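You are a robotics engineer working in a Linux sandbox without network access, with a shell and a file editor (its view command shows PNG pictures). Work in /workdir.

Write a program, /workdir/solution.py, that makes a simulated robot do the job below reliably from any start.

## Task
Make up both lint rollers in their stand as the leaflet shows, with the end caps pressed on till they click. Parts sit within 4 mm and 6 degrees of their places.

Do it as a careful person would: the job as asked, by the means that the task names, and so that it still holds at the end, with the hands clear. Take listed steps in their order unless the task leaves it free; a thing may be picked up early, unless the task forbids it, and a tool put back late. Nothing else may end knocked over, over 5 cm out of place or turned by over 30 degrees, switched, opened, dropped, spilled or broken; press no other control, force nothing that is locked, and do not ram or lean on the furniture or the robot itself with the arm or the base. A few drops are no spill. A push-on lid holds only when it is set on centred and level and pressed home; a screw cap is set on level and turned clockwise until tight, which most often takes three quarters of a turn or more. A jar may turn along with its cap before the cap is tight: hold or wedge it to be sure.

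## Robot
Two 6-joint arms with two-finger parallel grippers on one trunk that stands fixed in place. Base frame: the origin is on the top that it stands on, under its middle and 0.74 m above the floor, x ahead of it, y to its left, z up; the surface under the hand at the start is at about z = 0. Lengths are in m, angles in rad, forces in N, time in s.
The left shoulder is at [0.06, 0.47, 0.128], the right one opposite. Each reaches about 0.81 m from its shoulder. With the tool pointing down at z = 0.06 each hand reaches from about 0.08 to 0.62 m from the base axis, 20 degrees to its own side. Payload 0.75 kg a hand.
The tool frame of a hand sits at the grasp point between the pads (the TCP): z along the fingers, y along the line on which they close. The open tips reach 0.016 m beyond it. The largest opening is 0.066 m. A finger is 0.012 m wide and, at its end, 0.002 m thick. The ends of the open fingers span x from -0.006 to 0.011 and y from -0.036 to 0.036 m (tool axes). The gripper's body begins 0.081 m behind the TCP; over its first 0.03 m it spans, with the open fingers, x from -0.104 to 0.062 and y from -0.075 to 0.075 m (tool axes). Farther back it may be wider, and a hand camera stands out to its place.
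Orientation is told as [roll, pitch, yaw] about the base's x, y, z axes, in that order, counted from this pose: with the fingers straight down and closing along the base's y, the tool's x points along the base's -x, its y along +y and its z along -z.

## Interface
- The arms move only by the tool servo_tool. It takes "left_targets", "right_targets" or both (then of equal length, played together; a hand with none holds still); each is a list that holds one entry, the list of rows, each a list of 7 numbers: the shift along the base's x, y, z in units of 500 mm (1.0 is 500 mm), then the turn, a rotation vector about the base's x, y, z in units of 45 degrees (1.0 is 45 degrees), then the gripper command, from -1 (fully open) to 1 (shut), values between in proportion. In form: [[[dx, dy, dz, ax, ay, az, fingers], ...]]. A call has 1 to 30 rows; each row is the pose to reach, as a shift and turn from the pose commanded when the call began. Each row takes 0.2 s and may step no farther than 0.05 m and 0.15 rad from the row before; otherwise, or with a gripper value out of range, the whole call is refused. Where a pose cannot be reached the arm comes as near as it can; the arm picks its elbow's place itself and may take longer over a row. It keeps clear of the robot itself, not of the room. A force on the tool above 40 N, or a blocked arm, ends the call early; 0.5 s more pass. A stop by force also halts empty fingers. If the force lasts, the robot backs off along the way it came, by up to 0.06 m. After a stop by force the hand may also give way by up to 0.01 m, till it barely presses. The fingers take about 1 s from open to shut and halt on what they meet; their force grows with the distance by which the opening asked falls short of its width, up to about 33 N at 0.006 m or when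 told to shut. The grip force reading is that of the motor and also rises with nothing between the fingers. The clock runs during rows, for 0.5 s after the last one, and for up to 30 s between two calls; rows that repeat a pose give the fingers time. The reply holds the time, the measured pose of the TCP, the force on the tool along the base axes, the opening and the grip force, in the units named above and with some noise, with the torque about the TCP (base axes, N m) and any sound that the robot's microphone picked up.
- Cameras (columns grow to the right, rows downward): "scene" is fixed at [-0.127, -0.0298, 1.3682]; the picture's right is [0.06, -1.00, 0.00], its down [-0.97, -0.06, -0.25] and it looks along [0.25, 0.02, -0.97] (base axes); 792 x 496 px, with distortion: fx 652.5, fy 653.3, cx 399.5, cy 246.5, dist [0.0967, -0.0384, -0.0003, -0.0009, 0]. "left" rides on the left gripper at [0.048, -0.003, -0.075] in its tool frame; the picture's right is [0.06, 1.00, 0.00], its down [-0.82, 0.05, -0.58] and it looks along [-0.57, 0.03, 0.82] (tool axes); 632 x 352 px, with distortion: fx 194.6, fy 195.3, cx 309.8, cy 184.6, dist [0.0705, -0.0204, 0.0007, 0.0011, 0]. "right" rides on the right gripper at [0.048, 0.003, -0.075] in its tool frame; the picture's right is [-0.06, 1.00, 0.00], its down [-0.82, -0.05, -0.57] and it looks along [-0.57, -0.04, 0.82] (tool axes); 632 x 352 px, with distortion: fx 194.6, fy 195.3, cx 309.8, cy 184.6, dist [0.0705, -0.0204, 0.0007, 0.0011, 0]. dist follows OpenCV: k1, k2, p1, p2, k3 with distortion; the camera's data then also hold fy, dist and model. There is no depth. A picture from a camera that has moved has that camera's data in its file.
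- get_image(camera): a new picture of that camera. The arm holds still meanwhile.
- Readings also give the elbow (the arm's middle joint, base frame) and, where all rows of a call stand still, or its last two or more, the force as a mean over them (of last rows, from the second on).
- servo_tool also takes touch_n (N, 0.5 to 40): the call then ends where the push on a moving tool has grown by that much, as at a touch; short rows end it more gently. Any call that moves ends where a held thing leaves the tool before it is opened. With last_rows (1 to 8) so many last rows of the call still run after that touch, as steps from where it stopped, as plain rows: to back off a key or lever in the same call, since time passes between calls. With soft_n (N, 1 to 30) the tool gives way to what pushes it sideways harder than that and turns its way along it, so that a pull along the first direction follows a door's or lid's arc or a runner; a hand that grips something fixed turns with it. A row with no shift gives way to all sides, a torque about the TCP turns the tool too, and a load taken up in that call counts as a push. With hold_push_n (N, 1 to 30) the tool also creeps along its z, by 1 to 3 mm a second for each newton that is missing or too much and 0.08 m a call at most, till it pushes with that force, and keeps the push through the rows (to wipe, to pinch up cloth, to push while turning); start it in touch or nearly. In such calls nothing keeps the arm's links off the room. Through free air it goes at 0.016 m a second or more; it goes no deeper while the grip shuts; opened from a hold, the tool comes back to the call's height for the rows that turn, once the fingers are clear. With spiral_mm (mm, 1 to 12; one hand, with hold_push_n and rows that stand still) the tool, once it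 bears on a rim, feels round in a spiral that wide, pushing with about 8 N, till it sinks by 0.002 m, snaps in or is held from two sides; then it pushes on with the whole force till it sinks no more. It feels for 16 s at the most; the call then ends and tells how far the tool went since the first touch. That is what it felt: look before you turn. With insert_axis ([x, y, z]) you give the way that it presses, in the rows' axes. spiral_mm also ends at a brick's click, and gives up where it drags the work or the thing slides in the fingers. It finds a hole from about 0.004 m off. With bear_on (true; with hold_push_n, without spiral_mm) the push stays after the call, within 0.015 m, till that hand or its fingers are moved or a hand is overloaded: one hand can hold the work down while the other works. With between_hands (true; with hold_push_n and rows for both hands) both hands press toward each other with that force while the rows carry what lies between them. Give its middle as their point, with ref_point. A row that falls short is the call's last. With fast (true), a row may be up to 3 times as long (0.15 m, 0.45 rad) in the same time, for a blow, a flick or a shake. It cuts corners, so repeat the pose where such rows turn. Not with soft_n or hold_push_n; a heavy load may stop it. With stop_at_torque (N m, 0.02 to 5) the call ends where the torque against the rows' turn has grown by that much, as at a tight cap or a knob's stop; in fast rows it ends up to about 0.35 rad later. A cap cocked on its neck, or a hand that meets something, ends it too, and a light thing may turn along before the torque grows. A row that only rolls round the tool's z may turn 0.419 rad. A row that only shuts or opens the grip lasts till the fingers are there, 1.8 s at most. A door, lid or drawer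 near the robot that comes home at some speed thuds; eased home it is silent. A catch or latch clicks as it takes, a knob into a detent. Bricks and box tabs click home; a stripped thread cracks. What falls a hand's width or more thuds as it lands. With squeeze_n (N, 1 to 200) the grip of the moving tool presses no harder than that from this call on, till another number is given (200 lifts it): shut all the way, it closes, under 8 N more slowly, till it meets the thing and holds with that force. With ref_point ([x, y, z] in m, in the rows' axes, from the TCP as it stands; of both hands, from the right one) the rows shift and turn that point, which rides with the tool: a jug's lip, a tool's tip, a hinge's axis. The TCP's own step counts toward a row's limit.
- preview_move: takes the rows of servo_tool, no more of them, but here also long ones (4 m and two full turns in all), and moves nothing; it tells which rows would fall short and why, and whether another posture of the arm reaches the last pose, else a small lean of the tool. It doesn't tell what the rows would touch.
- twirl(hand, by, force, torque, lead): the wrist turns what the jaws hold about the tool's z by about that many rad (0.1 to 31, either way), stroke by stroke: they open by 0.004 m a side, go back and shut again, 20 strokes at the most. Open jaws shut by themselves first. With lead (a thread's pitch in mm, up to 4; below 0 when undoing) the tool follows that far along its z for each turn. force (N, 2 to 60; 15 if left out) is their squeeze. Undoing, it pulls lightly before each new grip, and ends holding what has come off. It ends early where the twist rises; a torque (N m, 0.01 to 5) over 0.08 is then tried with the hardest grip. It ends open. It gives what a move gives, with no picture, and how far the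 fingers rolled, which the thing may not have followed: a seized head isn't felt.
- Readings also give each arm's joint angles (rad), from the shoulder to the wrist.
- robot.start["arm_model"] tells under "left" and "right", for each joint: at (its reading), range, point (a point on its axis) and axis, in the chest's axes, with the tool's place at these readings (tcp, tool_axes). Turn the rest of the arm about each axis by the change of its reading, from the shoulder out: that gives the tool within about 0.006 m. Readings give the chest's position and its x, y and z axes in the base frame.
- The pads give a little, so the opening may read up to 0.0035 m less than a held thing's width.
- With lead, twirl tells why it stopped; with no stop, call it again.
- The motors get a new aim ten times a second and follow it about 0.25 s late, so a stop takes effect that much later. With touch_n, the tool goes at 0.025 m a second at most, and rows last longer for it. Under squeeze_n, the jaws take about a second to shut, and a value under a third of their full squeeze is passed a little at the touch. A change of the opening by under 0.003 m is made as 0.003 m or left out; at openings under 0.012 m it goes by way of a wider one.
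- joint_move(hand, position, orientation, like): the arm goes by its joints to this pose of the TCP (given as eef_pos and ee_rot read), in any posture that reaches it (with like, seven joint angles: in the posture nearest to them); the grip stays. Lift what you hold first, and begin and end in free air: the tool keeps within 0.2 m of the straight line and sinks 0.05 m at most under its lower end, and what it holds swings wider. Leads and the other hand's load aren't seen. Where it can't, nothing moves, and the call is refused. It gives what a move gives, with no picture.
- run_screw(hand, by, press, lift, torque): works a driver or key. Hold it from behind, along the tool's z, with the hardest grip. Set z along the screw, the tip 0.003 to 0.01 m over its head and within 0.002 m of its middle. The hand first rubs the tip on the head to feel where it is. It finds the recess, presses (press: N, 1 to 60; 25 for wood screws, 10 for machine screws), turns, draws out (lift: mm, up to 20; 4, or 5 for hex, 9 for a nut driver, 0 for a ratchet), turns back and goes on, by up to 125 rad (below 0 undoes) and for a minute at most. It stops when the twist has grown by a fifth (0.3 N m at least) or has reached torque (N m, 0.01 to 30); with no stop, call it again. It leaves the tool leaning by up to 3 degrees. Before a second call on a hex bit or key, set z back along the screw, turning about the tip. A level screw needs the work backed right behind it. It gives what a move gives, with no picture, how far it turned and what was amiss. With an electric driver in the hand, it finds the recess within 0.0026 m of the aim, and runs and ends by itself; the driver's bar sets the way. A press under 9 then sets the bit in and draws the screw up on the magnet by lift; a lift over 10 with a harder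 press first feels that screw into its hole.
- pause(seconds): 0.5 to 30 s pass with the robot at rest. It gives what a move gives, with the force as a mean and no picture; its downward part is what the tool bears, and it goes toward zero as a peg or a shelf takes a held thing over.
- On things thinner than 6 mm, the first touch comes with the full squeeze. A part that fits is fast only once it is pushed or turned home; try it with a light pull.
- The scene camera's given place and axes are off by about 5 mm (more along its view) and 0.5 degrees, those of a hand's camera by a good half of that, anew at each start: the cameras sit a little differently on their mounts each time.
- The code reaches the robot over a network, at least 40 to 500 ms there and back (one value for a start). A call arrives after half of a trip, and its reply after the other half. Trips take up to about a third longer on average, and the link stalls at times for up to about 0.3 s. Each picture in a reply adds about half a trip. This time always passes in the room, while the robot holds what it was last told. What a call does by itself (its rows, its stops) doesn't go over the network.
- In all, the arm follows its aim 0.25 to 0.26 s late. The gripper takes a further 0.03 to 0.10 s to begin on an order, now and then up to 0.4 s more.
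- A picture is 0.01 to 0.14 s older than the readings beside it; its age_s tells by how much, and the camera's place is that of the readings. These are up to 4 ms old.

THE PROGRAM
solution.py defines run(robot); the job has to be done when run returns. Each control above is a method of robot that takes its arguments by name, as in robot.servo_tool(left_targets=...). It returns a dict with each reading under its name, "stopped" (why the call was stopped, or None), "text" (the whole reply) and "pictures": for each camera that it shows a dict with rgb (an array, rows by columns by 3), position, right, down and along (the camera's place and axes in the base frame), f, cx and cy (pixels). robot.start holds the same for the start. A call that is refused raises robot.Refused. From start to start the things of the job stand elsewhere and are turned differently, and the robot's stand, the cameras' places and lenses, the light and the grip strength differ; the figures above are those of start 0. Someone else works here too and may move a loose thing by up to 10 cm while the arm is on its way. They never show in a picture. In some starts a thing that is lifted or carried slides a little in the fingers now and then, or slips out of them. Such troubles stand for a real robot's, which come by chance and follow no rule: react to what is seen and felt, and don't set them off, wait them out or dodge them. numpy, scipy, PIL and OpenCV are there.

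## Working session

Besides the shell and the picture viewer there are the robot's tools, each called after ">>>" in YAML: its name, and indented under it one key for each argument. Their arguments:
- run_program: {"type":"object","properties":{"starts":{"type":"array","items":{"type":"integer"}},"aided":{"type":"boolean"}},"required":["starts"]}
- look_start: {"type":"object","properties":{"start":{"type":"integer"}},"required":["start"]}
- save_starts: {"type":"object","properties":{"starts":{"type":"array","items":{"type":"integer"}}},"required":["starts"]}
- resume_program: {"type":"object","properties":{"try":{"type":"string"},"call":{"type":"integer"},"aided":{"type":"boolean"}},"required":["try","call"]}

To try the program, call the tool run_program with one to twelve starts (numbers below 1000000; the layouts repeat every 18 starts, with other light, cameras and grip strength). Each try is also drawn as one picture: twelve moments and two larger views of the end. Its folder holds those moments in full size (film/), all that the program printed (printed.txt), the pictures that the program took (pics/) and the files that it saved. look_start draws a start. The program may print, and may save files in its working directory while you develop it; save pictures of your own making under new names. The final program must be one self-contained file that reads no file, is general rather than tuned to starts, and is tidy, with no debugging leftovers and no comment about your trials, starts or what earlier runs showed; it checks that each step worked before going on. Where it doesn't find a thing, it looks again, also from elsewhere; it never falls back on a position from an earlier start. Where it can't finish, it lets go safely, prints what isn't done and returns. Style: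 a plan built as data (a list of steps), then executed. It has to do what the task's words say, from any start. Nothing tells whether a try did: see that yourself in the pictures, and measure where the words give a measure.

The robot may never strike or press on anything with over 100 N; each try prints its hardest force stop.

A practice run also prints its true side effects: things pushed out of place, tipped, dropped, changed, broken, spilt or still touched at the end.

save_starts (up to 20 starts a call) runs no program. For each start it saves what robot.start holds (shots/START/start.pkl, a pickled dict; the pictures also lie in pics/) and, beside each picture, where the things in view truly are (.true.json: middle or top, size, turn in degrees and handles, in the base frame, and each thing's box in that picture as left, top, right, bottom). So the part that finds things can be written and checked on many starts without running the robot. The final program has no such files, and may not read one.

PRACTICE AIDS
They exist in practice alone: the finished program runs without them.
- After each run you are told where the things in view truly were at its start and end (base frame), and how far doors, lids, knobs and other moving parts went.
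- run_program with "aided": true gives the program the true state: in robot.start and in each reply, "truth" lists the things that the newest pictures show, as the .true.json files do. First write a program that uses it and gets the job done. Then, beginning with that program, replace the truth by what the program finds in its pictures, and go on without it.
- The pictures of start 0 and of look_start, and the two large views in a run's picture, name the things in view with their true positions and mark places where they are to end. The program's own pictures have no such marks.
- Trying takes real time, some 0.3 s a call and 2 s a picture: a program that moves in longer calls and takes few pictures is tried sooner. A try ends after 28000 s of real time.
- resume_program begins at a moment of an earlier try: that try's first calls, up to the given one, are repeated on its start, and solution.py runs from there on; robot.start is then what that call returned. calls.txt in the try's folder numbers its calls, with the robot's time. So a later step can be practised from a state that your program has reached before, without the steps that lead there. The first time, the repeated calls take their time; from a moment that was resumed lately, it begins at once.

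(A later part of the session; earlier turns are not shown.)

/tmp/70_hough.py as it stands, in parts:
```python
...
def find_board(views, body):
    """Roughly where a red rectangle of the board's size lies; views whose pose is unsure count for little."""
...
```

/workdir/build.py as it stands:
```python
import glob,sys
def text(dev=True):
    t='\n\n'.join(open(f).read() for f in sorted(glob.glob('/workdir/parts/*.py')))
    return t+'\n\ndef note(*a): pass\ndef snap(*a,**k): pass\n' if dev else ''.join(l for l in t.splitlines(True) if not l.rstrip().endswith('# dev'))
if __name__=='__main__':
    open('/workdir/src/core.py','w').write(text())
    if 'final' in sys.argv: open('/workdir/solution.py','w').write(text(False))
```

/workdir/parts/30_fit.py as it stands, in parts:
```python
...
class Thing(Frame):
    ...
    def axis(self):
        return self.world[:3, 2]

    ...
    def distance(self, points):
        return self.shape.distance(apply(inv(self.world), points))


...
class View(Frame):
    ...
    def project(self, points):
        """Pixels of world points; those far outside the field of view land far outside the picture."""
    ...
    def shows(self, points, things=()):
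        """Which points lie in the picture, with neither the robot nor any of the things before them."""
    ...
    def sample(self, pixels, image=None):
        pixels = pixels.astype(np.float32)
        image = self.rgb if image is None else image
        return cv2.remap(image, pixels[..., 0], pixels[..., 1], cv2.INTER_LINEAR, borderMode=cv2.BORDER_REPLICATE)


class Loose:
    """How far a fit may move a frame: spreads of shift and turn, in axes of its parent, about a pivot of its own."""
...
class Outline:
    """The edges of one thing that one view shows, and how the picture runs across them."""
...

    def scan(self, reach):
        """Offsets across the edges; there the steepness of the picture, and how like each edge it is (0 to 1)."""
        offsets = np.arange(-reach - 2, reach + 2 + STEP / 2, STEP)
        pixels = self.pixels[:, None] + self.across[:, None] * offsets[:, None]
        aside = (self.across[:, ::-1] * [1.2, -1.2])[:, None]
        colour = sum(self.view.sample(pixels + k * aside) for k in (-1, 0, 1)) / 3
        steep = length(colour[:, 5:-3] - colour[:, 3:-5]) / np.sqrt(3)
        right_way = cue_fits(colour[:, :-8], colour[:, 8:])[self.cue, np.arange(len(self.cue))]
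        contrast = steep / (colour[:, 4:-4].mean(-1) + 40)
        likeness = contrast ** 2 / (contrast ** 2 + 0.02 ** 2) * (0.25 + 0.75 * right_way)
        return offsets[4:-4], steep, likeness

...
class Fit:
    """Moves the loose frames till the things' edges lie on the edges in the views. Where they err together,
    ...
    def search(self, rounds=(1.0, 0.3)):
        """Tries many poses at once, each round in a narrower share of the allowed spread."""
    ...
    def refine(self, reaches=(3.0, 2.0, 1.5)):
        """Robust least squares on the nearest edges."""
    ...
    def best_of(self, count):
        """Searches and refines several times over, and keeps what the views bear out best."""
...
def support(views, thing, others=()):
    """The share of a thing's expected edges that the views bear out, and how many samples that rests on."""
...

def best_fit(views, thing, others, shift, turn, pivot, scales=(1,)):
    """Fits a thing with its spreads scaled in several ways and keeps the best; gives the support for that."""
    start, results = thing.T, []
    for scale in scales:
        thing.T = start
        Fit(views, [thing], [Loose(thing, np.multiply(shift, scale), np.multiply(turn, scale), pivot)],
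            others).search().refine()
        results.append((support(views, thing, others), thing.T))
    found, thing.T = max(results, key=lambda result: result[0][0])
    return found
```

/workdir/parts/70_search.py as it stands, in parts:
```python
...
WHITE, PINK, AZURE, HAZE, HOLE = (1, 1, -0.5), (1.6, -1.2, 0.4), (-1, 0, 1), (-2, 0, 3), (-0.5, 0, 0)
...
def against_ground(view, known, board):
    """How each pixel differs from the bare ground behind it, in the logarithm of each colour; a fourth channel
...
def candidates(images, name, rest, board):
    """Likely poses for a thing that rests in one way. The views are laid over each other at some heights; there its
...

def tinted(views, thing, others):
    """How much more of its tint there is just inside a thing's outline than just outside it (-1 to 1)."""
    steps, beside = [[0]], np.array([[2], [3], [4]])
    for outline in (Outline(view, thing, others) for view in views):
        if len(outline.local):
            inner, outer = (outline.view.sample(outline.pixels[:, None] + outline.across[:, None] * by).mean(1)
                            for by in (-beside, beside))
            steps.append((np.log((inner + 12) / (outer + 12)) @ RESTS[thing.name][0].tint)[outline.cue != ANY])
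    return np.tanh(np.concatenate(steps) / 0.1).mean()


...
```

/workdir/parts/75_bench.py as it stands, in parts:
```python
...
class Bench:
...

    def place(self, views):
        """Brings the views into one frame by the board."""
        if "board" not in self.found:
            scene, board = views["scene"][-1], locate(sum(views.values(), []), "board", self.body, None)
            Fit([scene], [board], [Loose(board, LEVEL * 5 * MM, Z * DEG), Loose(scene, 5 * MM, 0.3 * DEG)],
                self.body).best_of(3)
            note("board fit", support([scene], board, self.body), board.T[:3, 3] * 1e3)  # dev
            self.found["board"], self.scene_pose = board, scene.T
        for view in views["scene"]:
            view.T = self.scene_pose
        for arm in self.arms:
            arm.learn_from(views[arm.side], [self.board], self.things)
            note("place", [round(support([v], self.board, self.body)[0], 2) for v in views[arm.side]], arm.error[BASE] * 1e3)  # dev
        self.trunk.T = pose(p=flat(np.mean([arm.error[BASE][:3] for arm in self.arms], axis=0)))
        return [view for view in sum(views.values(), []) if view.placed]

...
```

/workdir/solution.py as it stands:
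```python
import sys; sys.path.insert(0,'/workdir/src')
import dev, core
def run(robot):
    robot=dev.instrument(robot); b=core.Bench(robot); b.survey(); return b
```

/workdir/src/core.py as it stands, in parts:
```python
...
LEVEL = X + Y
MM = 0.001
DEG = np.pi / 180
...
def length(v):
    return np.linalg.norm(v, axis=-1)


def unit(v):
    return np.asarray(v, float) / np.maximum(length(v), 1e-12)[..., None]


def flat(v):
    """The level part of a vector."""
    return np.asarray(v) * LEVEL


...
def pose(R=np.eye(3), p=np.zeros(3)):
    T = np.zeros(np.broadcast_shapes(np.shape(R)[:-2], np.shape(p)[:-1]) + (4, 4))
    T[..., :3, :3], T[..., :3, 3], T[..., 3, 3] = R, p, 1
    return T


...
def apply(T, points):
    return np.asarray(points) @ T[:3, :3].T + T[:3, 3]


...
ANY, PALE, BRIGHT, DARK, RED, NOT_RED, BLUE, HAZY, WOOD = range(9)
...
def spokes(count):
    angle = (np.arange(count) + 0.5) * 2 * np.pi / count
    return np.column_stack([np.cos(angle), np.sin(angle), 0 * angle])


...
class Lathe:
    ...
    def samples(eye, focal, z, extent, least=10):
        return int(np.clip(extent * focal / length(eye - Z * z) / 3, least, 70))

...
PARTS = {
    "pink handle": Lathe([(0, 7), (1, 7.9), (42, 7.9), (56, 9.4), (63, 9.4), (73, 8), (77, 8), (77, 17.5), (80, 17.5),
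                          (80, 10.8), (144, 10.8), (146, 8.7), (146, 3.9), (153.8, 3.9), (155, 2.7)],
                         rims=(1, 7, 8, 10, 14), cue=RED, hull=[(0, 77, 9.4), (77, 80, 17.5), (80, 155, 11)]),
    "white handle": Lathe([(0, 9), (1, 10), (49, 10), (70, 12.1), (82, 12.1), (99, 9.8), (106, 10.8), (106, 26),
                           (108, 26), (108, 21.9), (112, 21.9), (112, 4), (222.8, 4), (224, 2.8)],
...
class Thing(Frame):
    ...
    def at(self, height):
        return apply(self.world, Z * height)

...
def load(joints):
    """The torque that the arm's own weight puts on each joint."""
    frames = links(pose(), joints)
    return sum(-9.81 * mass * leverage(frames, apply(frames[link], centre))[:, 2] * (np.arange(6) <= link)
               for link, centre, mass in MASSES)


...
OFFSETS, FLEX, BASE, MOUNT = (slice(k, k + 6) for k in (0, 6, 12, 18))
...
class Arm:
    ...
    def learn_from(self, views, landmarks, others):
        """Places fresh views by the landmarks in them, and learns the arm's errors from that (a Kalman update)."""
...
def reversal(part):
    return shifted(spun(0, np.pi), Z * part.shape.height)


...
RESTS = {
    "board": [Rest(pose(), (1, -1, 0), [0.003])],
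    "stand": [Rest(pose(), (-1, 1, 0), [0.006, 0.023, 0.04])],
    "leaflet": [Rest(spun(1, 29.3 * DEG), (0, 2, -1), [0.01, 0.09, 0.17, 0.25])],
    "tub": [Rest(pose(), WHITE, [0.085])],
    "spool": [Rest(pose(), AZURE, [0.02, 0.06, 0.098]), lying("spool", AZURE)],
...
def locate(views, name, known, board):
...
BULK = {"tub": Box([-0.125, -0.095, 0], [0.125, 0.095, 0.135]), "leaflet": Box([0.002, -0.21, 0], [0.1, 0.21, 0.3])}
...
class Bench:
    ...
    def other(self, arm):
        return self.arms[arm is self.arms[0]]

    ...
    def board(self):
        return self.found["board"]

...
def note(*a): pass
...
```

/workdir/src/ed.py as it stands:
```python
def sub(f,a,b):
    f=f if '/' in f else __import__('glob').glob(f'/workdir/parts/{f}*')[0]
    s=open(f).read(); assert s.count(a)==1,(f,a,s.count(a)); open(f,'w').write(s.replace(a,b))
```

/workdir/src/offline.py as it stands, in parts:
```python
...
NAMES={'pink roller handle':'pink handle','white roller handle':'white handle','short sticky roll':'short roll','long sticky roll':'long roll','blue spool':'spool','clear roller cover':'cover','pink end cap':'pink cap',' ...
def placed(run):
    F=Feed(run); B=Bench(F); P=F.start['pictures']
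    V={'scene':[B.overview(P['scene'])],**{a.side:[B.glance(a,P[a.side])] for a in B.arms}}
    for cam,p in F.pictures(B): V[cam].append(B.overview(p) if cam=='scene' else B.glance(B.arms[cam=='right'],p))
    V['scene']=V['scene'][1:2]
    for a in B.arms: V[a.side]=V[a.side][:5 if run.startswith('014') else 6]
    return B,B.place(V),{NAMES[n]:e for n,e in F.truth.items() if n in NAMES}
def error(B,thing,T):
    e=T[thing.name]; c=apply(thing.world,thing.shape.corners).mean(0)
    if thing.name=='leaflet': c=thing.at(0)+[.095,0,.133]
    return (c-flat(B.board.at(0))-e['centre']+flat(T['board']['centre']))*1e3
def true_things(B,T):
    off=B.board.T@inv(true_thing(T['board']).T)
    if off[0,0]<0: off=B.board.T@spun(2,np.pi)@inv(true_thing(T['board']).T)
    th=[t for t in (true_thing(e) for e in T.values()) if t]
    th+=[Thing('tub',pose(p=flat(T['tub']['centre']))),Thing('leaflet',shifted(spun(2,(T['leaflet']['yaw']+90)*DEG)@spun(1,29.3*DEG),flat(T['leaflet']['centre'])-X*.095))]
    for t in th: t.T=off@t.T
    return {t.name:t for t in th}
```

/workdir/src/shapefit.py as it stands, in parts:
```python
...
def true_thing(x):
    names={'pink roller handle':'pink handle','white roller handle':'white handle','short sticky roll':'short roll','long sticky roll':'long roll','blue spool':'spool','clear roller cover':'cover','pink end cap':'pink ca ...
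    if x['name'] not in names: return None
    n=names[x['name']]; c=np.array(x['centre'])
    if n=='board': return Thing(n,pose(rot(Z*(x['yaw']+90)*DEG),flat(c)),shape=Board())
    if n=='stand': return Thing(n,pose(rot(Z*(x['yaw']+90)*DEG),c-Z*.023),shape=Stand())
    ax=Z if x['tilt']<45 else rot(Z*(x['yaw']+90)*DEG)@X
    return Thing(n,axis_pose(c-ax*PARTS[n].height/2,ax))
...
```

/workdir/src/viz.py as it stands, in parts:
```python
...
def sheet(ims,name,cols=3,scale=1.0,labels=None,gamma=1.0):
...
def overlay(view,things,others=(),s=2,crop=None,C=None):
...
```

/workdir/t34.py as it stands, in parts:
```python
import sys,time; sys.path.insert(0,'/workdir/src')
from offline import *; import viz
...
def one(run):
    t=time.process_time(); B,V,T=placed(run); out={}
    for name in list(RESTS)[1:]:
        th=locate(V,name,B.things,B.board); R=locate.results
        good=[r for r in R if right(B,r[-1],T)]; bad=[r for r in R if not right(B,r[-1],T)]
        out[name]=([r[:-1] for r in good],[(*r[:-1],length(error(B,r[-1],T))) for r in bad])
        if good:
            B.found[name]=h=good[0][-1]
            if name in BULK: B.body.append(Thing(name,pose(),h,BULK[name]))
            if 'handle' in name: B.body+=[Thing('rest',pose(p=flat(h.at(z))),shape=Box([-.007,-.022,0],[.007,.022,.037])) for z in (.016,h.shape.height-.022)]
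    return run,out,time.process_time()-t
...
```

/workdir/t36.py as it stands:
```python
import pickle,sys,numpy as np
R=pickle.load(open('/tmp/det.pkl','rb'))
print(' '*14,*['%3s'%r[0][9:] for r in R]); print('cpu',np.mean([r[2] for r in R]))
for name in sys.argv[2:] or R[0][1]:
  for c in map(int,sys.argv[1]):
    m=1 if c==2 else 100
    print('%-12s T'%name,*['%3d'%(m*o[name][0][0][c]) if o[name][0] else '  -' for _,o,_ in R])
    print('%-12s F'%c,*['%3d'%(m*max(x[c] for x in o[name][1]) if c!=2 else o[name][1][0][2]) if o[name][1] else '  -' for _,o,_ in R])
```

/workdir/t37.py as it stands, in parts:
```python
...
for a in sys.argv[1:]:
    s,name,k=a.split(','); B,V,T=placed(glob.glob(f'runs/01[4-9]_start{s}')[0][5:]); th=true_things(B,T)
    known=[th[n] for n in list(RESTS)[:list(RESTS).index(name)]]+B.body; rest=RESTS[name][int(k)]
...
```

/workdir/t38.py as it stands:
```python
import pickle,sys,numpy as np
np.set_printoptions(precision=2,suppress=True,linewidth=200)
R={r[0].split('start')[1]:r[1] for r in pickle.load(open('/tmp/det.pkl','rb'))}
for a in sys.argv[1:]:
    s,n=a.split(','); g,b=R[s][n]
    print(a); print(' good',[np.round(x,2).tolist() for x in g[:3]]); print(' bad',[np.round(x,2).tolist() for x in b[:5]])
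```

```bash
cd /workdir && python3 t38.py "29,cover" "35,cover" "30,cover" "20,short roll" "21,short roll" "26,pink cap" "29,pink cap" "33,white cap" "28,white cap" "24,white cap"; cat > t39.py <<'E'
import pickle,sys,numpy as np
R=pickle.load(open('/tmp/det.pkl','rb'))
def show(f):
  for name in R[0][1]:
    T=[max([f(*x[:4]) for x in o[name][0]] or [np.nan]) for _,o,_ in R]; F=[max([f(*x[:4]) for x in o[name][1] if x[4]>(80 if name=='tub' else 14)] or [0]) for _,o,_ in R]
    print('%-13s Tmin %s  Fmax %s margin %.2f'%(name,np.round(np.sort(T)[:3],2),np.round(np.sort(F)[-3:],2),np.nanmin(np.subtract(T,F))))
for a,b,k in ((0,0,40),(.3,0,40),(.3,.1,60)):
    print(a,b,k); show(lambda s,p,c,t:(p+b*t)*c/(c+k)+a*s)
E
python3 t39.py
```

```text
29,cover
 good []
 bad [[0.3, 0.3, 258.0, -0.16, 182.42], [0.36, 0.29, 375.0, 0.79, 9.04], [0.31, 0.27, 275.0, -0.18, 183.76], [0.28, 0.25, 390.0, -0.12, 121.24], [0.28, 0.25, 389.0, -0.11, 120.99]]
35,cover
 good []
 bad [[0.24, 0.28, 356.0, 0.71, 9.73], [0.22, 0.25, 919.0, -0.11, 320.96], [0.22, 0.24, 924.0, -0.1, 318.9], [0.23, 0.21, 681.0, -0.2, 158.67], [0.15, 0.21, 816.0, -0.06, 364.72]]
30,cover
 good [[0.17, 0.39, 262.0, 0.46]]
 bad [[0.23, 0.46, 117.0, 0.64, 345.67], [0.23, 0.24, 483.0, -0.11, 615.67], [0.23, 0.23, 853.0, -0.16, 326.28], [0.23, 0.2, 496.0, -0.14, 614.37], [0.26, 0.2, 539.0, 0.03, 69.23]]
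20,short roll
 good [[0.37, 0.71, 244.0, 0.15], [0.46, 0.71, 244.0, 0.15]]
 bad [[0.21, 0.66, 60.0, 0.81, 644.17], [0.46, 0.37, 208.0, 0.22, 557.45], [0.46, 0.36, 207.0, 0.23, 557.34], [0.35, 0.31, 244.0, 0.08, 15.97], [0.35, 0.3, 237.0, 0.08, 16.2]]
21,short roll
 good [[0.44, 0.76, 229.0, -0.01], [0.31, 0.76, 229.0, -0.01]]
 bad [[0.28, 0.58, 121.0, 0.09, 439.91], [0.28, 0.58, 125.0, 0.12, 440.19], [0.2, 0.46, 129.0, -0.79, 707.78], [0.19, 0.33, 67.0, -0.41, 705.24], [0.52, 0.3, 249.0, 0.02, 702.08]]
26,pink cap
 good [[0.62, 0.66, 196.0, 0.99]]
 bad [[0.54, 0.59, 140.0, 0.98, 3.28], [0.54, 0.48, 190.0, 0.99, 3.11], [0.66, 0.4, 136.0, 0.92, 407.49], [0.66, 0.39, 174.0, 0.91, 408.58], [0.69, 0.37, 166.0, 0.86, 408.67]]
29,pink cap
 good [[0.7, 0.47, 150.0, 0.83]]
 bad [[0.62, 0.39, 134.0, 0.98, 4.5], [0.67, 0.39, 265.0, 0.93, 543.65], [0.62, 0.38, 140.0, 0.86, 1.66], [0.51, 0.36, 266.0, 0.95, 537.33], [0.51, 0.36, 216.0, 0.95, 538.34]]
33,white cap
 good [[0.72, 0.47, 323.0, 0.72]]
 bad [[0.3, 0.45, 94.0, 0.38, 224.48], [0.3, 0.4, 77.0, 0.31, 224.77], [0.36, 0.35, 177.0, 0.17, 617.65], [0.3, 0.34, 101.0, -0.17, 196.5], [0.3, 0.34, 205.0, 0.48, 189.52]]
28,white cap
 good [[0.65, 0.48, 106.0, 0.78]]
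 bad [[0.28, 0.47, 115.0, 0.49, 110.41], [0.28, 0.44, 104.0, 0.37, 115.77], [0.54, 0.39, 115.0, 0.96, 6.77], [0.54, 0.35, 86.0, 0.95, 6.12], [0.27, 0.33, 203.0, 0.47, 239.9]]
24,white cap
 good [[1.01, 0.62, 200.0, 0.99]]
 bad [[0.33, 0.53, 89.0, 0.31, 128.72], [0.33, 0.46, 119.0, 0.42, 127.05], [0.79, 0.29, 173.0, 0.84, 11.4], [0.77, 0.28, 184.0, 0.69, 13.05], [0.79, 0.28, 176.0, 0.82, 11.43]]
0 0 40
stand         Tmin [0.63 0.63 0.66]  Fmax [0.4  0.42 0.45] margin 0.29
leaflet       Tmin [0.59 0.6  0.64]  Fmax [0.2  0.22 0.42] margin 0.26
tub           Tmin [0.4  0.43 0.45]  Fmax [0.19 0.2  0.2 ] margin 0.32
spool         Tmin [0.52 0.56 0.6 ]  Fmax [0.35 0.35 0.35] margin 0.24
pink handle   Tmin [0.49 0.49 0.49]  Fmax [0.26 0.26 0.34] margin 0.23
pink cap      Tmin [0.37 0.4  0.43]  Fmax [0.4  0.42 0.45] margin -0.00
white handle  Tmin [0.55 0.6  0.61]  Fmax [0.4  0.4  0.43] margin 0.16
long roll     Tmin [0.54 0.57 0.57]  Fmax [0.31 0.31 0.32] margin 0.25
short roll    Tmin [0.49 0.53 0.54]  Fmax [0.36 0.4  0.44] margin 0.21
white cap     Tmin [0.35 0.42 0.46]  Fmax [0.38 0.4  0.41] margin 0.00
cover         Tmin [0.27 0.28 0.29]  Fmax [0.3  0.3  0.34] margin -0.00
0.3 0 40
stand         Tmin [0.72 0.75 0.79]  Fmax [0.49 0.51 0.52] margin 0.31
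leaflet       Tmin [0.66 0.67 0.7 ]  Fmax [0.27 0.29 0.48] margin 0.28
tub           Tmin [0.51 0.54 0.55]  Fmax [0.24 0.25 0.25] margin 0.38
spool         Tmin [0.67 0.7  0.72]  Fmax [0.41 0.42 0.45] margin 0.32
pink handle   Tmin [0.65 0.69 0.73]  Fmax [0.4  0.41 0.49] margin 0.32
pink cap      Tmin [0.59 0.61 0.62]  Fmax [0.57 0.6  0.61] margin 0.04
white handle  Tmin [0.72 0.79 0.8 ]  Fmax [0.61 0.61 0.62] margin 0.22
long roll     Tmin [0.69 0.71 0.72]  Fmax [0.42 0.42 0.48] margin 0.27
short roll    Tmin [0.62 0.64 0.65]  Fmax [0.47 0.49 0.52] margin 0.19
white cap     Tmin [0.54 0.63 0.68]  Fmax [0.48 0.49 0.51] margin 0.11
cover         Tmin [0.38 0.38 0.39]  Fmax [0.38 0.39 0.41] margin -0.02
0.3 0.1 60
stand         Tmin [0.77 0.8  0.84]  Fmax [0.51 0.55 0.56] margin 0.34
leaflet       Tmin [0.72 0.72 0.76]  Fmax [0.28 0.31 0.5 ] margin 0.32
tub           Tmin [0.52 0.57 0.57]  Fmax [0.25 0.26 0.27] margin 0.38
spool         Tmin [0.7  0.73 0.76]  Fmax [0.44 0.44 0.47] margin 0.34
pink handle   Tmin [0.7  0.75 0.79]  Fmax [0.45 0.45 0.53] margin 0.34
pink cap      Tmin [0.61 0.63 0.64]  Fmax [0.59 0.65 0.65] margin 0.01
white handle  Tmin [0.78 0.84 0.85]  Fmax [0.64 0.65 0.66] margin 0.24
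long roll     Tmin [0.65 0.67 0.67]  Fmax [0.42 0.43 0.46] margin 0.25
short roll    Tmin [0.57 0.6  0.62]  Fmax [0.49 0.49 0.5 ] margin 0.12
white cap     Tmin [0.55 0.67 0.7 ]  Fmax [0.5  0.51 0.53] margin 0.13
cover         Tmin [0.41 0.41 0.43]  Fmax [0.38 0.38 0.42] margin -0.01
```

```bash
cd /workdir && cat > t40.py <<'E'
import sys,time,glob; sys.path.insert(0,'/workdir/src')
from offline import *; import viz
ims=[];lab=[]
for a in sys.argv[1:]:
    s,name=a.split(','); B,V,T=placed(glob.glob(f'runs/01[4-9]_start{s}')[0][5:]); th=true_things(B,T)
    known=[th[n] for n in list(RESTS)[:list(RESTS).index(name)]]+B.body+[Thing(n,pose(),th[n],BULK[n]) for n in BULK]
    locate(V,name,known,B.board); R=sorted(locate.results,key=lambda r:-(r[1]*r[2]/(r[2]+40)+.3*r[0]))
    bad=[r for r in R if length(r[-1].middle-th[name].middle)>.02][0]; t=bad[-1]
    print(a,np.round(bad[:4],2).tolist(),(t.middle-B.board.at(0))*1e3,t.axis)
    for v in sorted(V,key=lambda v:-support([v],t,known)[1])[:4]:
        ims.append(viz.overlay(v,[t],known,s=3,crop=(t.middle,45))); lab.append(a)
viz.sheet(ims,'a',4,labels=lab)
E
export OMP_NUM_THREADS=1 OPENBLAS_NUM_THREADS=1; python3 t40.py "26,pink cap" "29,pink cap" "30,cover" "25,white handle"
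```

```text
26,pink cap [0.66, 0.41, 131.0, 0.92] [-145.4  -10.4   18.6] [ 0.8  0.  -0.6]
29,pink cap [0.67, 0.39, 265.0, 0.93] [  86.7  391.4    8. ] [ 0.  0.  1.]
30,cover [0.24, 0.44, 125.0, 0.66] [-17.1 -19.3  33. ] [ 0.  1.  0.]
25,white handle [0.82, 0.26, 528.0, 0.25] [ 223.8 -328.8   16.1] [ 1.   0.2 -0.2]
```

View /workdir/pics/a.png

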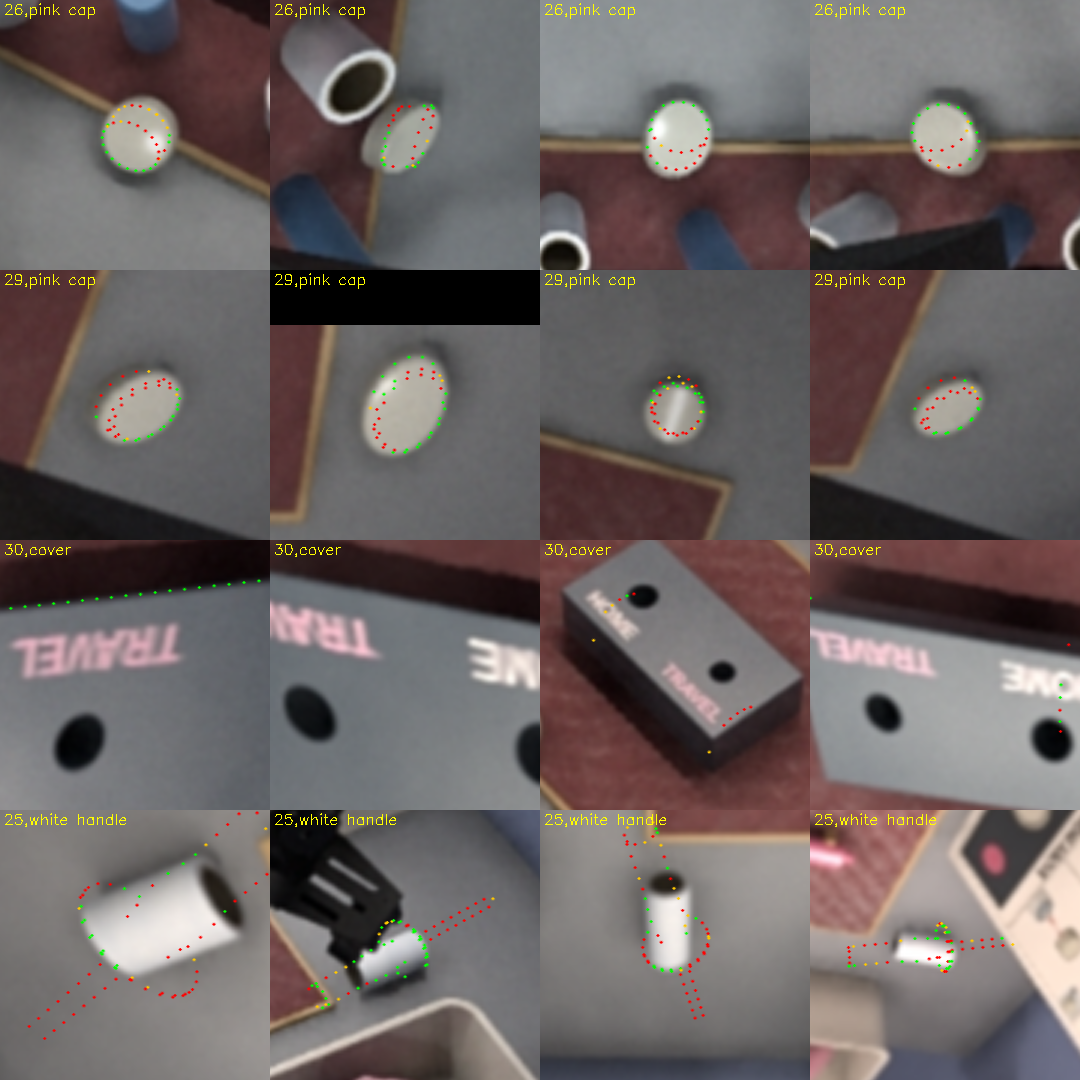

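```bash
cd /workdir && python3 - <<'E'
import sys; sys.path.insert(0,'src')
from ed import sub
s=open('parts/30_fit.py').read()
s=s[:s.index('def best_fit(')]+'''def best_fit(views, thing, others, spreads, pivot):
    """Fits a thing with each of several spreads (of shift and turn) and keeps what the views bear out best."""
    start, results = thing.T, []
    for shift, turn in spreads:
        thing.T = start
        Fit(views, [thing], [Loose(thing, shift, turn, pivot)], others).search().refine()
        results.append((support(views, thing, others)[0], thing.T))
    _, thing.T = max(results, key=lambda result: result[0])
'''
open('parts/30_fit.py','w').write(s)
s=open('parts/70_search.py').read()
s=s[:s.index('def tinted(')]+'''def likeness(views, thing, others):
    """How like a thing the views are where it is taken to be, by edges and by colour, and on how many samples."""
    share, count = support(views, thing, others)
    if thing.name in PARTS:
        outlines = [Outline(view, thing, others) for view in views]
        sides = [outline.sides() for outline in outlines if (outline.cue == thing.shape.cue).any()]
        if sides:
            inner, outer = np.hstack(sides)
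            likeness.hue = np.median(inner @ [1, -1, 0])  # dev
            if thing.shape.clear:
                share += 0.25 * np.tanh((inner - outer) @ HAZE / 0.1).mean()
            elif (np.median(inner @ [1, -1, 0]) > 0.3) != (thing.shape.cue == RED):
                share /= 2
    return share, count


def fit_resting(views, thing, others, board, leeways):
    """Fits a thing that rests on the ground, within each of several leeways; on the board's edge it may be tilted."""
    corners = thing.shape.corners
    freedoms = [[LEVEL, Z]]
    if thing.name in PARTS and np.ptp(np.sign(board.distance(flat(apply(thing.world, corners))))):
        freedoms.append([(1, 1, 0.7), (1.5, 1.5, 1)])
    size = length(corners - corners.mean(0)).max()
    spreads = [leeway * np.divide(freedom, [[1], [size]]) for leeway, freedom in product(leeways, freedoms)]
    best_fit(views, thing, others, spreads, corners.mean(0))


def end_tint(images, part, height, radii, tint):
    """The mean tint on rings round one end of a part, in the views that show that end."""
    points = apply(part.world, np.vstack([spokes(12) * radius + Z * height for radius in radii]))
    total, weight = 0.0, 1.0
    for view, image in images.items():
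        seen = view.sample(view.project(points)[None], image)[0]
        face_on = abs(unit(view.eye - part.at(height)) @ part.axis)
        weights = seen[:, 3] * view.shows(points, [part]) * face_on * (1 - face_on ** 8 * part.shape.clear)
        total, weight = total + seen[:, :3] @ tint @ weights, weight + weights.sum()
    return total / weight


def wrong_way_round(images, part):
    """Whether the cover's open end, or a cap's socket, shows where its closed end is taken to be."""
    ends = np.array([0, part.shape.height])
    if part.shape.clear:
        foot, top = (-end_tint(images, part, end, [0.008, 0.014, 0.019], HAZE) for end in ends)
    elif part.name.endswith("cap"):
        foot, top = (end_tint(images, part, end, [0.001, 0.002], HOLE) - end_tint(images, part, end, [0.009, 0.012], HOLE)
                     for end in ends)
    else:
        return False
    wrong_way_round.last = top - foot  # dev
    return top - foot > 0.15 * part.axis[2]


def locate(views, name, known, board):
    """The thing of that name where the views show it best, or None."""
    images = {view: against_ground(view, known, board) for view in views}
    placed, results = [view for view in views if view.placed], [(0.45, None)]
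    for rest in RESTS[name]:
        for score, start in candidates(images, name, rest, board):
            thing = Thing(name, start)
            fit_resting(placed, thing, known, board, [4 * MM] if name in PARTS else [4 * MM, 12 * MM])
            share, count = likeness(placed, thing, known)
            if name not in PARTS or min(other.distance(thing.middle) for other in known) > 4 * MM:
                results.append((share * count / (count + 40) + 0.3 * score, thing))
    _, thing = max(results, key=lambda result: result[0])
    locate.results = results[1:]  # dev
    if thing and name in PARTS and wrong_way_round(images, thing):
        thing.T = thing.T @ reversal(thing)
    return thing
'''
open('parts/70_search.py','w').write(s)
s=open('t34.py').read()
s=s.replace("R=locate.results\n","R=sorted(locate.results,key=lambda r:-r[0]); wrong=wrong_way_round.__dict__.get('last',0)\n        R=[(r[0],*likeness(V,r[1],B.things),likeness.__dict__.get('hue',0),wrong,r[1].axis@true_thing(T[name]).axis if name in PARTS else 0,r[1]) for r in R[:8]]\n")
open('t34.py','w').write(s)
E
python3 build.py && export OMP_NUM_THREADS=1 OPENBLAS_NUM_THREADS=1; time python3 t34.py runs/01[456]_*; python3 t36.py 0;  python3 t36.py 45 "pink cap" "white cap" cover | grep ' T '; python3 t36.py 3 | grep ' T ' | tail -8
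```

```text
                19  20  22  24  27  28  21  23  25  26  29  30  31  32  33  34  35  40
cpu 41.32842247783334
stand        T  35  36  32  35  31  33  43  41  40  44  44  45  48  42  46  41  43  39
0            F  35  36  32  36  30  33  42  41  39  44  43  44  48  43  46  40  43  38
leaflet      T  22  24  17  20  23  22  26  23  22  27  24  26  25  23  26  22  25  20
0            F  19  19  20  22  18  18  23  19  22  23  20  23  23  21  20  21  22  21
tub          T  36  30  26  27  22  41  46  31  64  36  26  46  44  33  47  47  47  60
0            F  22  24   -   -   -  16  23  14  30  18   -   -  21  15   -  24  21  26
spool        T  43  42  47  40  40  47  42  48  40  52  42  44  42  44  39  53  46  45
0            F  32  36  34  37  33  33  37  36  33  36  41  40  37  41  39  35  41  43
pink handle  T  68  66  65  73  65  54  77  80  71  76  77  84  84  78  71  81  81  79
0            F  66  61  63  68  64  53  73  75  68  74  74  78  80  72  67  78  76  75
pink cap     T  59  64  69  63  76  62  65  70  63  61  70  72  68  70  70  75  73  68
0            F  48  63  66  59  61  61  57  59  62  69  66  59  58  65  68  68  63  68
white handle T  57  75  60  80  61  65  77  77  78  83  80  88  82  77  76  79  76  75
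0            F  47  65  48  94  67  81  64  91  81  69  66  76  71  97  65  76  64  69
long roll    T  38  39  39  97  79  88  54  95  35  55  48  34  28  99  21  90  39  34
0            F  36  40  40  61  42  36  38  42  63  53  29  47  47  45  37  42  46  44
short roll   T  35  36  47  24  40  32  44  26  89  40  25  37  62  47  41  32  31  28
0            F  52  50  47  87  50  47  51  55  56  75  49  64  55  54  48  50  64  49
white cap    T  70  76  73 100  85  64  70  82  89 102  88  91  86  70  71  74  84  85
0            F  55  61  50  78  67  54  60  64  65  76  56  72  66  59  61  58  71  63
cover        T  20  49  33  52  31  24  50  40  45  49   -  16  49  47  33  47   -  37
0            F  25  51  28  43  34  37  42  29  39  40  35  25  37  44  24  59  24  27
spool        T  95  96  93  99  95  94  88  98  90  98  91  90  90  92  89  93  95  89
pink handle  T  91  93  95  91  93  87  91  93  90  91  93  92  94  91  93  91  93  91
pink cap     T  98  90  98  90  88  91  96  98  98  98  82  98  98  98  94  99  98  99
white handle T  80  89  75  87  77  71  86  87  85  87  86  83  92  87  87  88  89  88
long roll    T  -3  17   6  -4  38  48  14  21  16  16  -3   9  28  19  -7  81  27  23
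short roll   T  28  15  25 -14 -21   4   0  25   1  17  -1  27  28  24  26  20  36  24
white cap    T  91  78  64  98  84  78  96  98  92  96  82  98  97  93  71  98  97  80
cover        T  50  94  84  90  70  79  95  79  94  92   -  46  81  75  68  67   -  72multiprocessing.pool.RemoteTraceback: 
"""
Traceback (most recent call last):
  File "/workdir/t34.py", line 14, in one
    th=locate(V,name,B.things,B.board); R=sorted(locate.results,key=lambda r:-r[0]); wrong=wrong_way_round.__dict__.get('last',0)
  File "/workdir/src/core.py", line 1291, in locate
    share, count = likeness(placed, thing, known)
                   ~~~~~~~~^^^^^^^^^^^^^^^^^^^^^^
  File "/workdir/src/core.py", line 1235, in likeness
    sides = [outline.sides() for outline in outlines if (outline.cue == thing.shape.cue).any()]
             ^^^^^^^^^^^^^
AttributeError: 'Outline' object has no attribute 'sides'
"""

The above exception was the direct cause of the following exception:

Traceback (most recent call last):
  File "/workdir/t34.py", line 24, in <module>
    R=Pool(2).map(one,[r.split('/')[-1] for r in sys.argv[1:]],1); pickle.dump(R,open('/tmp/det.pkl','wb'))
AttributeError: 'Outline' object has no attribute 'sides'

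real	1m45.879s
user	3m17.571s
sys	0m7.750s
Traceback (most recent call last):
  File "/workdir/t36.py", line 7, in <module>
    print('%-12s T'%name,*['%3d'%(m*o[name][0][0][c]) if o[name][0] else '  -' for _,o,_ in R])
                                    ~~~~~~~~~~~~~^^^
IndexError: tuple index out of range
```

```bash
cd /workdir && python3 - <<'E'
import sys; sys.path.insert(0,'src')
from ed import sub
sub('30','''    def scan(self, reach):''','''    def sides(self):
        """The logarithms of the colours just inside and just outside the thing's silhouette."""
        beside = self.across[:, None] * [[2], [3], [4]]
        colours = np.array([self.view.sample(self.pixels[:, None] + by).mean(1) for by in (-beside, beside)])
        return np.log(colours[:, self.cue == self.thing.shape.cue] + 12)

    def scan(self, reach):''')
E
python3 build.py && export OMP_NUM_THREADS=1 OPENBLAS_NUM_THREADS=1; time python3 t34.py runs/01[456]_* && python3 t36.py 0 && python3 t36.py 45 "pink cap" "white cap" cover | grep ' T ' && python3 t36.py 3 | grep ' T ' | tail -8
```

```text
multiprocessing.pool.RemoteTraceback: 
"""
Traceback (most recent call last):
  File "/workdir/t34.py", line 12, in one
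    t=time.process_time(); B,V,T=placed(run); out={}
                                 ~~~~~~^^^^^
  File "/workdir/src/offline.py", line 29, in placed
    return B,B.place(V),{NAMES[n]:e for n,e in F.truth.items() if n in NAMES}
             ~~~~~~~^^^
  File "/workdir/src/core.py", line 1415, in place
    Fit([scene], [board], [Loose(board, LEVEL * 5 * MM, Z * DEG), Loose(scene, 5 * MM, 0.3 * DEG)],
                           ~~~~~^^^^^^^^^^^^^^^^^^^^^^^^^^^^^^^^
  File "/workdir/src/core.py", line 483, in __init__
    self.frame, self.start, self.pivot = frame, frame.T, np.asarray(pivot, float)
                                                ^^^^^^^
AttributeError: 'NoneType' object has no attribute 'T'
"""

The above exception was the direct cause of the following exception:

Traceback (most recent call last):
  File "/workdir/t34.py", line 24, in <module>
    R=Pool(2).map(one,[r.split('/')[-1] for r in sys.argv[1:]],1); pickle.dump(R,open('/tmp/det.pkl','wb'))
AttributeError: 'NoneType' object has no attribute 'T'

real	7m1.398s
user	13m22.951s
sys	0m22.437s
```

```bash
cd /workdir && python3 - <<'E'
import sys; sys.path.insert(0,'src')
from ed import sub
sub('70','''[(0.45, None)]''','''[(0.45 if board else 0, None)]''')
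s=open('parts/75_bench.py').read()
s=s[:s.index('    def place(self, views):')]+'''    def find_board(self, scene, views):
        board = locate([scene, *views], "board", self.body, None)
        if board:
            loose = [Loose(board, LEVEL * 5 * MM, Z * DEG), Loose(scene, 5 * MM, 0.3 * DEG)]
            Fit([scene], [board], loose, self.body).best_of(3)
            note("board fit", support([scene], board, self.body), board.T[:3, 3] * 1e3)  # dev
            if support([scene], board, self.body)[0] > 0.45:
                self.found["board"], self.scene_pose = board, scene.T

    def place(self, scene, tours):
        """Brings the views into one frame by the board, and gives those that it can place."""
        if "board" not in self.found:
            self.find_board(scene, sum(tours, []))
        if "board" not in self.found:
            return []
        for arm, views in zip(self.arms, tours):
            arm.learn_from(views, [self.board], self.things)
            note("place", [round(support([v], self.board, self.body)[0], 2) for v in views], arm.error[BASE] * 1e3)  # dev
        self.trunk.T = pose(p=flat(np.mean([arm.error[BASE][:3] for arm in self.arms], axis=0)))
        return [view for view in (scene, *sum(tours, [])) if view.placed]
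'''
open('parts/75_bench.py','w').write(s)
sub('/workdir/src/offline.py',"B.place(V)","B.place(V['scene'][0],[V['left'],V['right']])")
sub('/workdir/src/offline.py',"def placed(run):\n","""def placed(run):
    import os
    f=f'/tmp/placed_{run}.pkl'
    if not os.path.exists(f):
        B,V,T=placed_(run); B.robot=None
        for a in B.arms: a.robot=None
        pickle.dump((B,V,T),open(f,'wb'))
    return pickle.load(open(f,'rb'))
def placed_(run):
""")
E
python3 build.py && export OMP_NUM_THREADS=1 OPENBLAS_NUM_THREADS=1; cat > t41.py <<'E'
import sys,time; sys.path.insert(0,'/workdir/src')
from offline import *
from multiprocessing import Pool
cv2.setNumThreads(1)
def one(run):
    L=[]; core.note=lambda *a:L.append(a[1]); B,V,T=placed(run); print(run,len(V),L,flush=True)
if __name__=='__main__': Pool(2).map(one,[r.split('/')[-1] for r in sys.argv[1:]],1)
E
time python3 t41.py runs/01[456]_*; df -h /tmp | tail -1
```

```text
014_start19 11 [(0.8639433834862111, 144), [0.9, 0.94, 0.85, 0.76, 0.78], [0.9, 0.98, 0.97, 0.89, 0.88]]
014_start20 11 [(0.8120195559318572, 70), [0.91, 0.75, 0.83, 0.85, 0.75], [0.77, 0.78, 0.9, 0.97, 0.76]]
014_start22 11 [(0.6400319144837536, 36), [0.88, 0.8, 0.83, 0.9, 0.86], [0.88, 0.91, 0.97, 0.84, 0.9]]
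014_start24 11 [(0.9490132735864122, 222), [0.93, 0.79, 0.84, 0.91, 0.87], [0.94, 0.88, 0.94, 0.92, 0.74]]
014_start27 11 [(0.735134173848345, 175), [0.95, 0.95, 0.88, 0.85, 0.66], [0.95, 0.79, 0.93, 0.81, 0.69]]
014_start28 11 [(0.8047327189043613, 58), [0.91, 0.94, 0.93, 0.69, 0.78], [0.9, 0.97, 0.87, 0.87, 0.83]]
015_start21 11 [(0.9357441142059207, 196), [0.85, 0.86, 0.85, 0.82, 0.78], [0.8, 0.85, 0.89, 0.94, 0.89]]
015_start23 11 [(0.9283100443560394, 179), [0.96, 0.96, 0.84, 0.84, 0.79], [0.9, 0.97, 0.86, 0.86, 0.87]]
016_start26 13 [(0.9400736387875971, 237), [0.91, 0.97, 0.88, 0.9, 0.79, 0.88], [0.84, 0.94, 0.91, 0.95, 0.87, 0.92]]
016_start25 13 [(0.8910613251387282, 65), [0.82, 0.83, 0.84, 0.82, 0.91, 0.86], [0.89, 0.95, 0.89, 0.88, 0.9, 0.86]]
016_start29 13 [(0.5677031661144549, 95), [0.94, 0.95, 0.83, 0.86, 0.86, 0.83], [0.97, 0.96, 0.89, 0.95, 0.93, 0.88]]
016_start30 13 [(0.8525117125337062, 117), [0.75, 0.97, 0.84, 0.9, 0.84, 0.86], [0.94, 0.96, 0.86, 0.88, 0.87, 0.87]]
016_start32 13 [(0.9340510433585102, 119), [0.9, 0.94, 0.86, 0.92, 0.87, 0.9], [0.76, 0.89, 0.88, 0.91, 0.9, 0.84]]
016_start31 13 [(0.9454438684601045, 134), [0.9, 0.81, 0.88, 0.88, 0.9, 0.68], [0.96, 0.97, 0.89, 0.92, 0.86, 0.91]]
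016_start33 13 [(0.7956064563700834, 74), [0.97, 0.96, 0.87, 0.96, 0.86, 0.88], [0.96, 0.97, 0.87, 0.88, 0.92, 0.83]]
016_start34 13 [(0.9179059574262797, 156), [0.89, 0.94, 0.84, 0.88, 0.86, 0.87], [0.82, 0.86, 0.9, 0.87, 0.87, 0.82]]
016_start35 13 [(0.8332236532620592, 167), [0.94, 0.95, 0.85, 0.9, 0.83, 0.91], [0.91, 0.98, 0.83, 0.91, 0.89, 0.81]]
016_start40 13 [(0.8510332734903455, 70), [0.84, 0.84, 0.87, 0.9, 0.88, 0.86], [0.94, 0.95, 0.89, 0.93, 0.89, 0.83]]
/dev/vda        252G  3.2G   78G   4% /
real	0m30.765s
user	0m55.402s
sys	0m4.478s
```

```bash
cd /workdir && export OMP_NUM_THREADS=1 OPENBLAS_NUM_THREADS=1; time python3 t34.py runs/01[456]_* && python3 t36.py 0 && python3 t36.py 45 "pink cap" "white cap" cover | grep ' T ' && python3 t36.py 3 | grep ' T ' | tail -8
```

```text
                19  20  22  24  27  28  21  23  25  26  29  30  31  32  33  34  35  40
cpu 47.560354134444445
stand        T  83  79  72  84  78  81  89  74  88  91  80  86  85  87  85  87  78  86
0            F  73  67  64  72  64  72  77  67  76  78  70  75  74  75  74  74  68  75
leaflet      T  66  75  73  69  72  65  79  79  76  80  79  80  83  79  77  76  78  78
0            F  21  24  26  26  23  22  30  23  24  26  25  27  24  24  21  47  25  25
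tub          T  57  83  71  70  75  66  65  54  65  62  51  62  62  62  54  65  60  68
0            F  51   -   -   -   -   -  49  40  41  49   -   -  47  45   -  51  43  43
spool        T  80  77  73  79  72  70  77  66  76  76  78  82  74  80  76  77  78  81
0            F  30  35  41  39  40  33  37  35  33  40  35  45  40  39  39  30  34  41
pink handle  T  80  73  69  84  79  65  85  72  74  86  83  83  85  83  79  84  85  82
0            F  59  62  56  72  66  57  68  65  60  72  70  72  77  68  61  67  69  67
pink cap     T  66  66  66  61  70  65  76  60  71  73  57  76  68  69  76  78  69  72
0            F  46  47  41  42  49  43  52  42  45  61  50  48  39  51  47  48  46  44
white handle T  72  89  80  94  79  79  94  87  90  95  90  92  90  91  89  89  85  87
0            F  54  60  48  55  50  58  66  63  63  67  67  60  71  61  64  66  64  58
long roll    T  68  81  72  94  77  93  85  90  75  85  71  79  78  95  71  91  76  79
0            F  36  39  41  35  42  30  30  32  47  40  29  36  40  33  39  34  35  42
short roll   T  76  74  71  71  61  65  77  66  81  77  63  70  82  78  70  80  82  83
0            F  37  44  34  46  43  39  40  37  41  47  37  42  42  37  46  38  40  46
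white cap    T  79  74  67  82  76  54  80  82  80  83  79  78  81  70  63  77  83  74
0            F  47  48  39  48  52  41  48  50  48  61  42  49  50  38  44  45  51  46
cover        T  49  69  56  72  61  63  74  59  72  72   -  48  63  65  55  69  50  55
0            F  31  40  30  41  39  39  38  30  32  38  54  26  34  37  30  38  27  30
pink cap     T  -1  -2   0   0  -3   0  -2  -1  -1  -1  -2   0   0  -3  -1   0  -1  -3
pink cap     T  97 100 100  99 100 100 100 100 100  96  97 100  99  99  99 100 100 100
white cap    T   0  -1  -1  -1   2  -4   2   0   0   3  -1  -1   0  -1  -1  -1   0   0
white cap    T  99  98  99  99  94  98  99  99  97  96  99  99 100 100 100 100 100 100
cover        T  12   7  -3 -89   8 -33 -69 -84 -53 -11   -  22 -60 -81 -55   1 -95   9
cover        T  99 100 -99  99  99  99 100 100  99 100   - -99  99 100 100  99 100  99
spool        T -19 -26 -19 -25 -22 -20 -20 -24 -19 -18 -20 -21 -23 -21 -22 -20 -25 -21
pink handle  T  55  49  56  49  54  47  54  50  54  51  58  54  54  48  54  52  50  55
pink cap     T  53  47  57  51  47  48  52  48  53  53  56  51  53  45  55  54  50  56
white handle T   6   1   5   0   2   0   5   1   7   3   6   5   4   1   4   3   1   6
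long roll    T   2   0   3  -5  -3  -4   5  -3   7   3   0   4   2  -7   2  -2   0   4
short roll   T   6  -1   4   0  -2  -1   2   1   2   2   5   4   4   3   4   2   0   5
white cap    T   3   0   2  -1   0  -1   3   0   5   1   2   2   2  -1   1   1   0   2
cover        T   0   2  -3   4  -2   2  10  -2  17  11   -  -1   5   5   1   3  -6   0
real	7m15.863s
user	13m54.746s
sys	0m21.831s
```

```bash
cd /workdir && cat > t42.py <<'E'
import sys,time,glob; sys.path.insert(0,'/workdir/src')
from offline import *; import viz
ims=[];lab=[]
for s in sys.argv[1:]:
    B,V,T=placed(glob.glob(f'runs/01[4-9]_start{s}')[0][5:]); th=true_things(B,T); t=th['cover']; known=list(th.values())+B.body
    for v in sorted(V,key=lambda v:-support([v],t,known)[1])[:4]:
        r=int(.085*v.focal[0]/length(v.eye-t.middle)*1.3); c=v.project(t.middle); k=165/r
        M=np.array([[k,0,165-k*c[0]],[0,k,165-k*c[1]]]); im=cv2.warpAffine(v.rgb,M,(330,330),flags=cv2.INTER_CUBIC)
        im=np.clip(im*110/np.median(im[100:230,100:230]),0,255).astype(np.uint8)
        cv2.circle(im,tuple((M@[*v.project(t.at(.13)),1]).astype(int)),2,(0,255,0),-1)
        ims.append(im); lab.append(s)
viz.sheet(ims,'a',4,labels=lab)
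E
python3 t42.py 22 40 29 30
```

```text
(no output)
```

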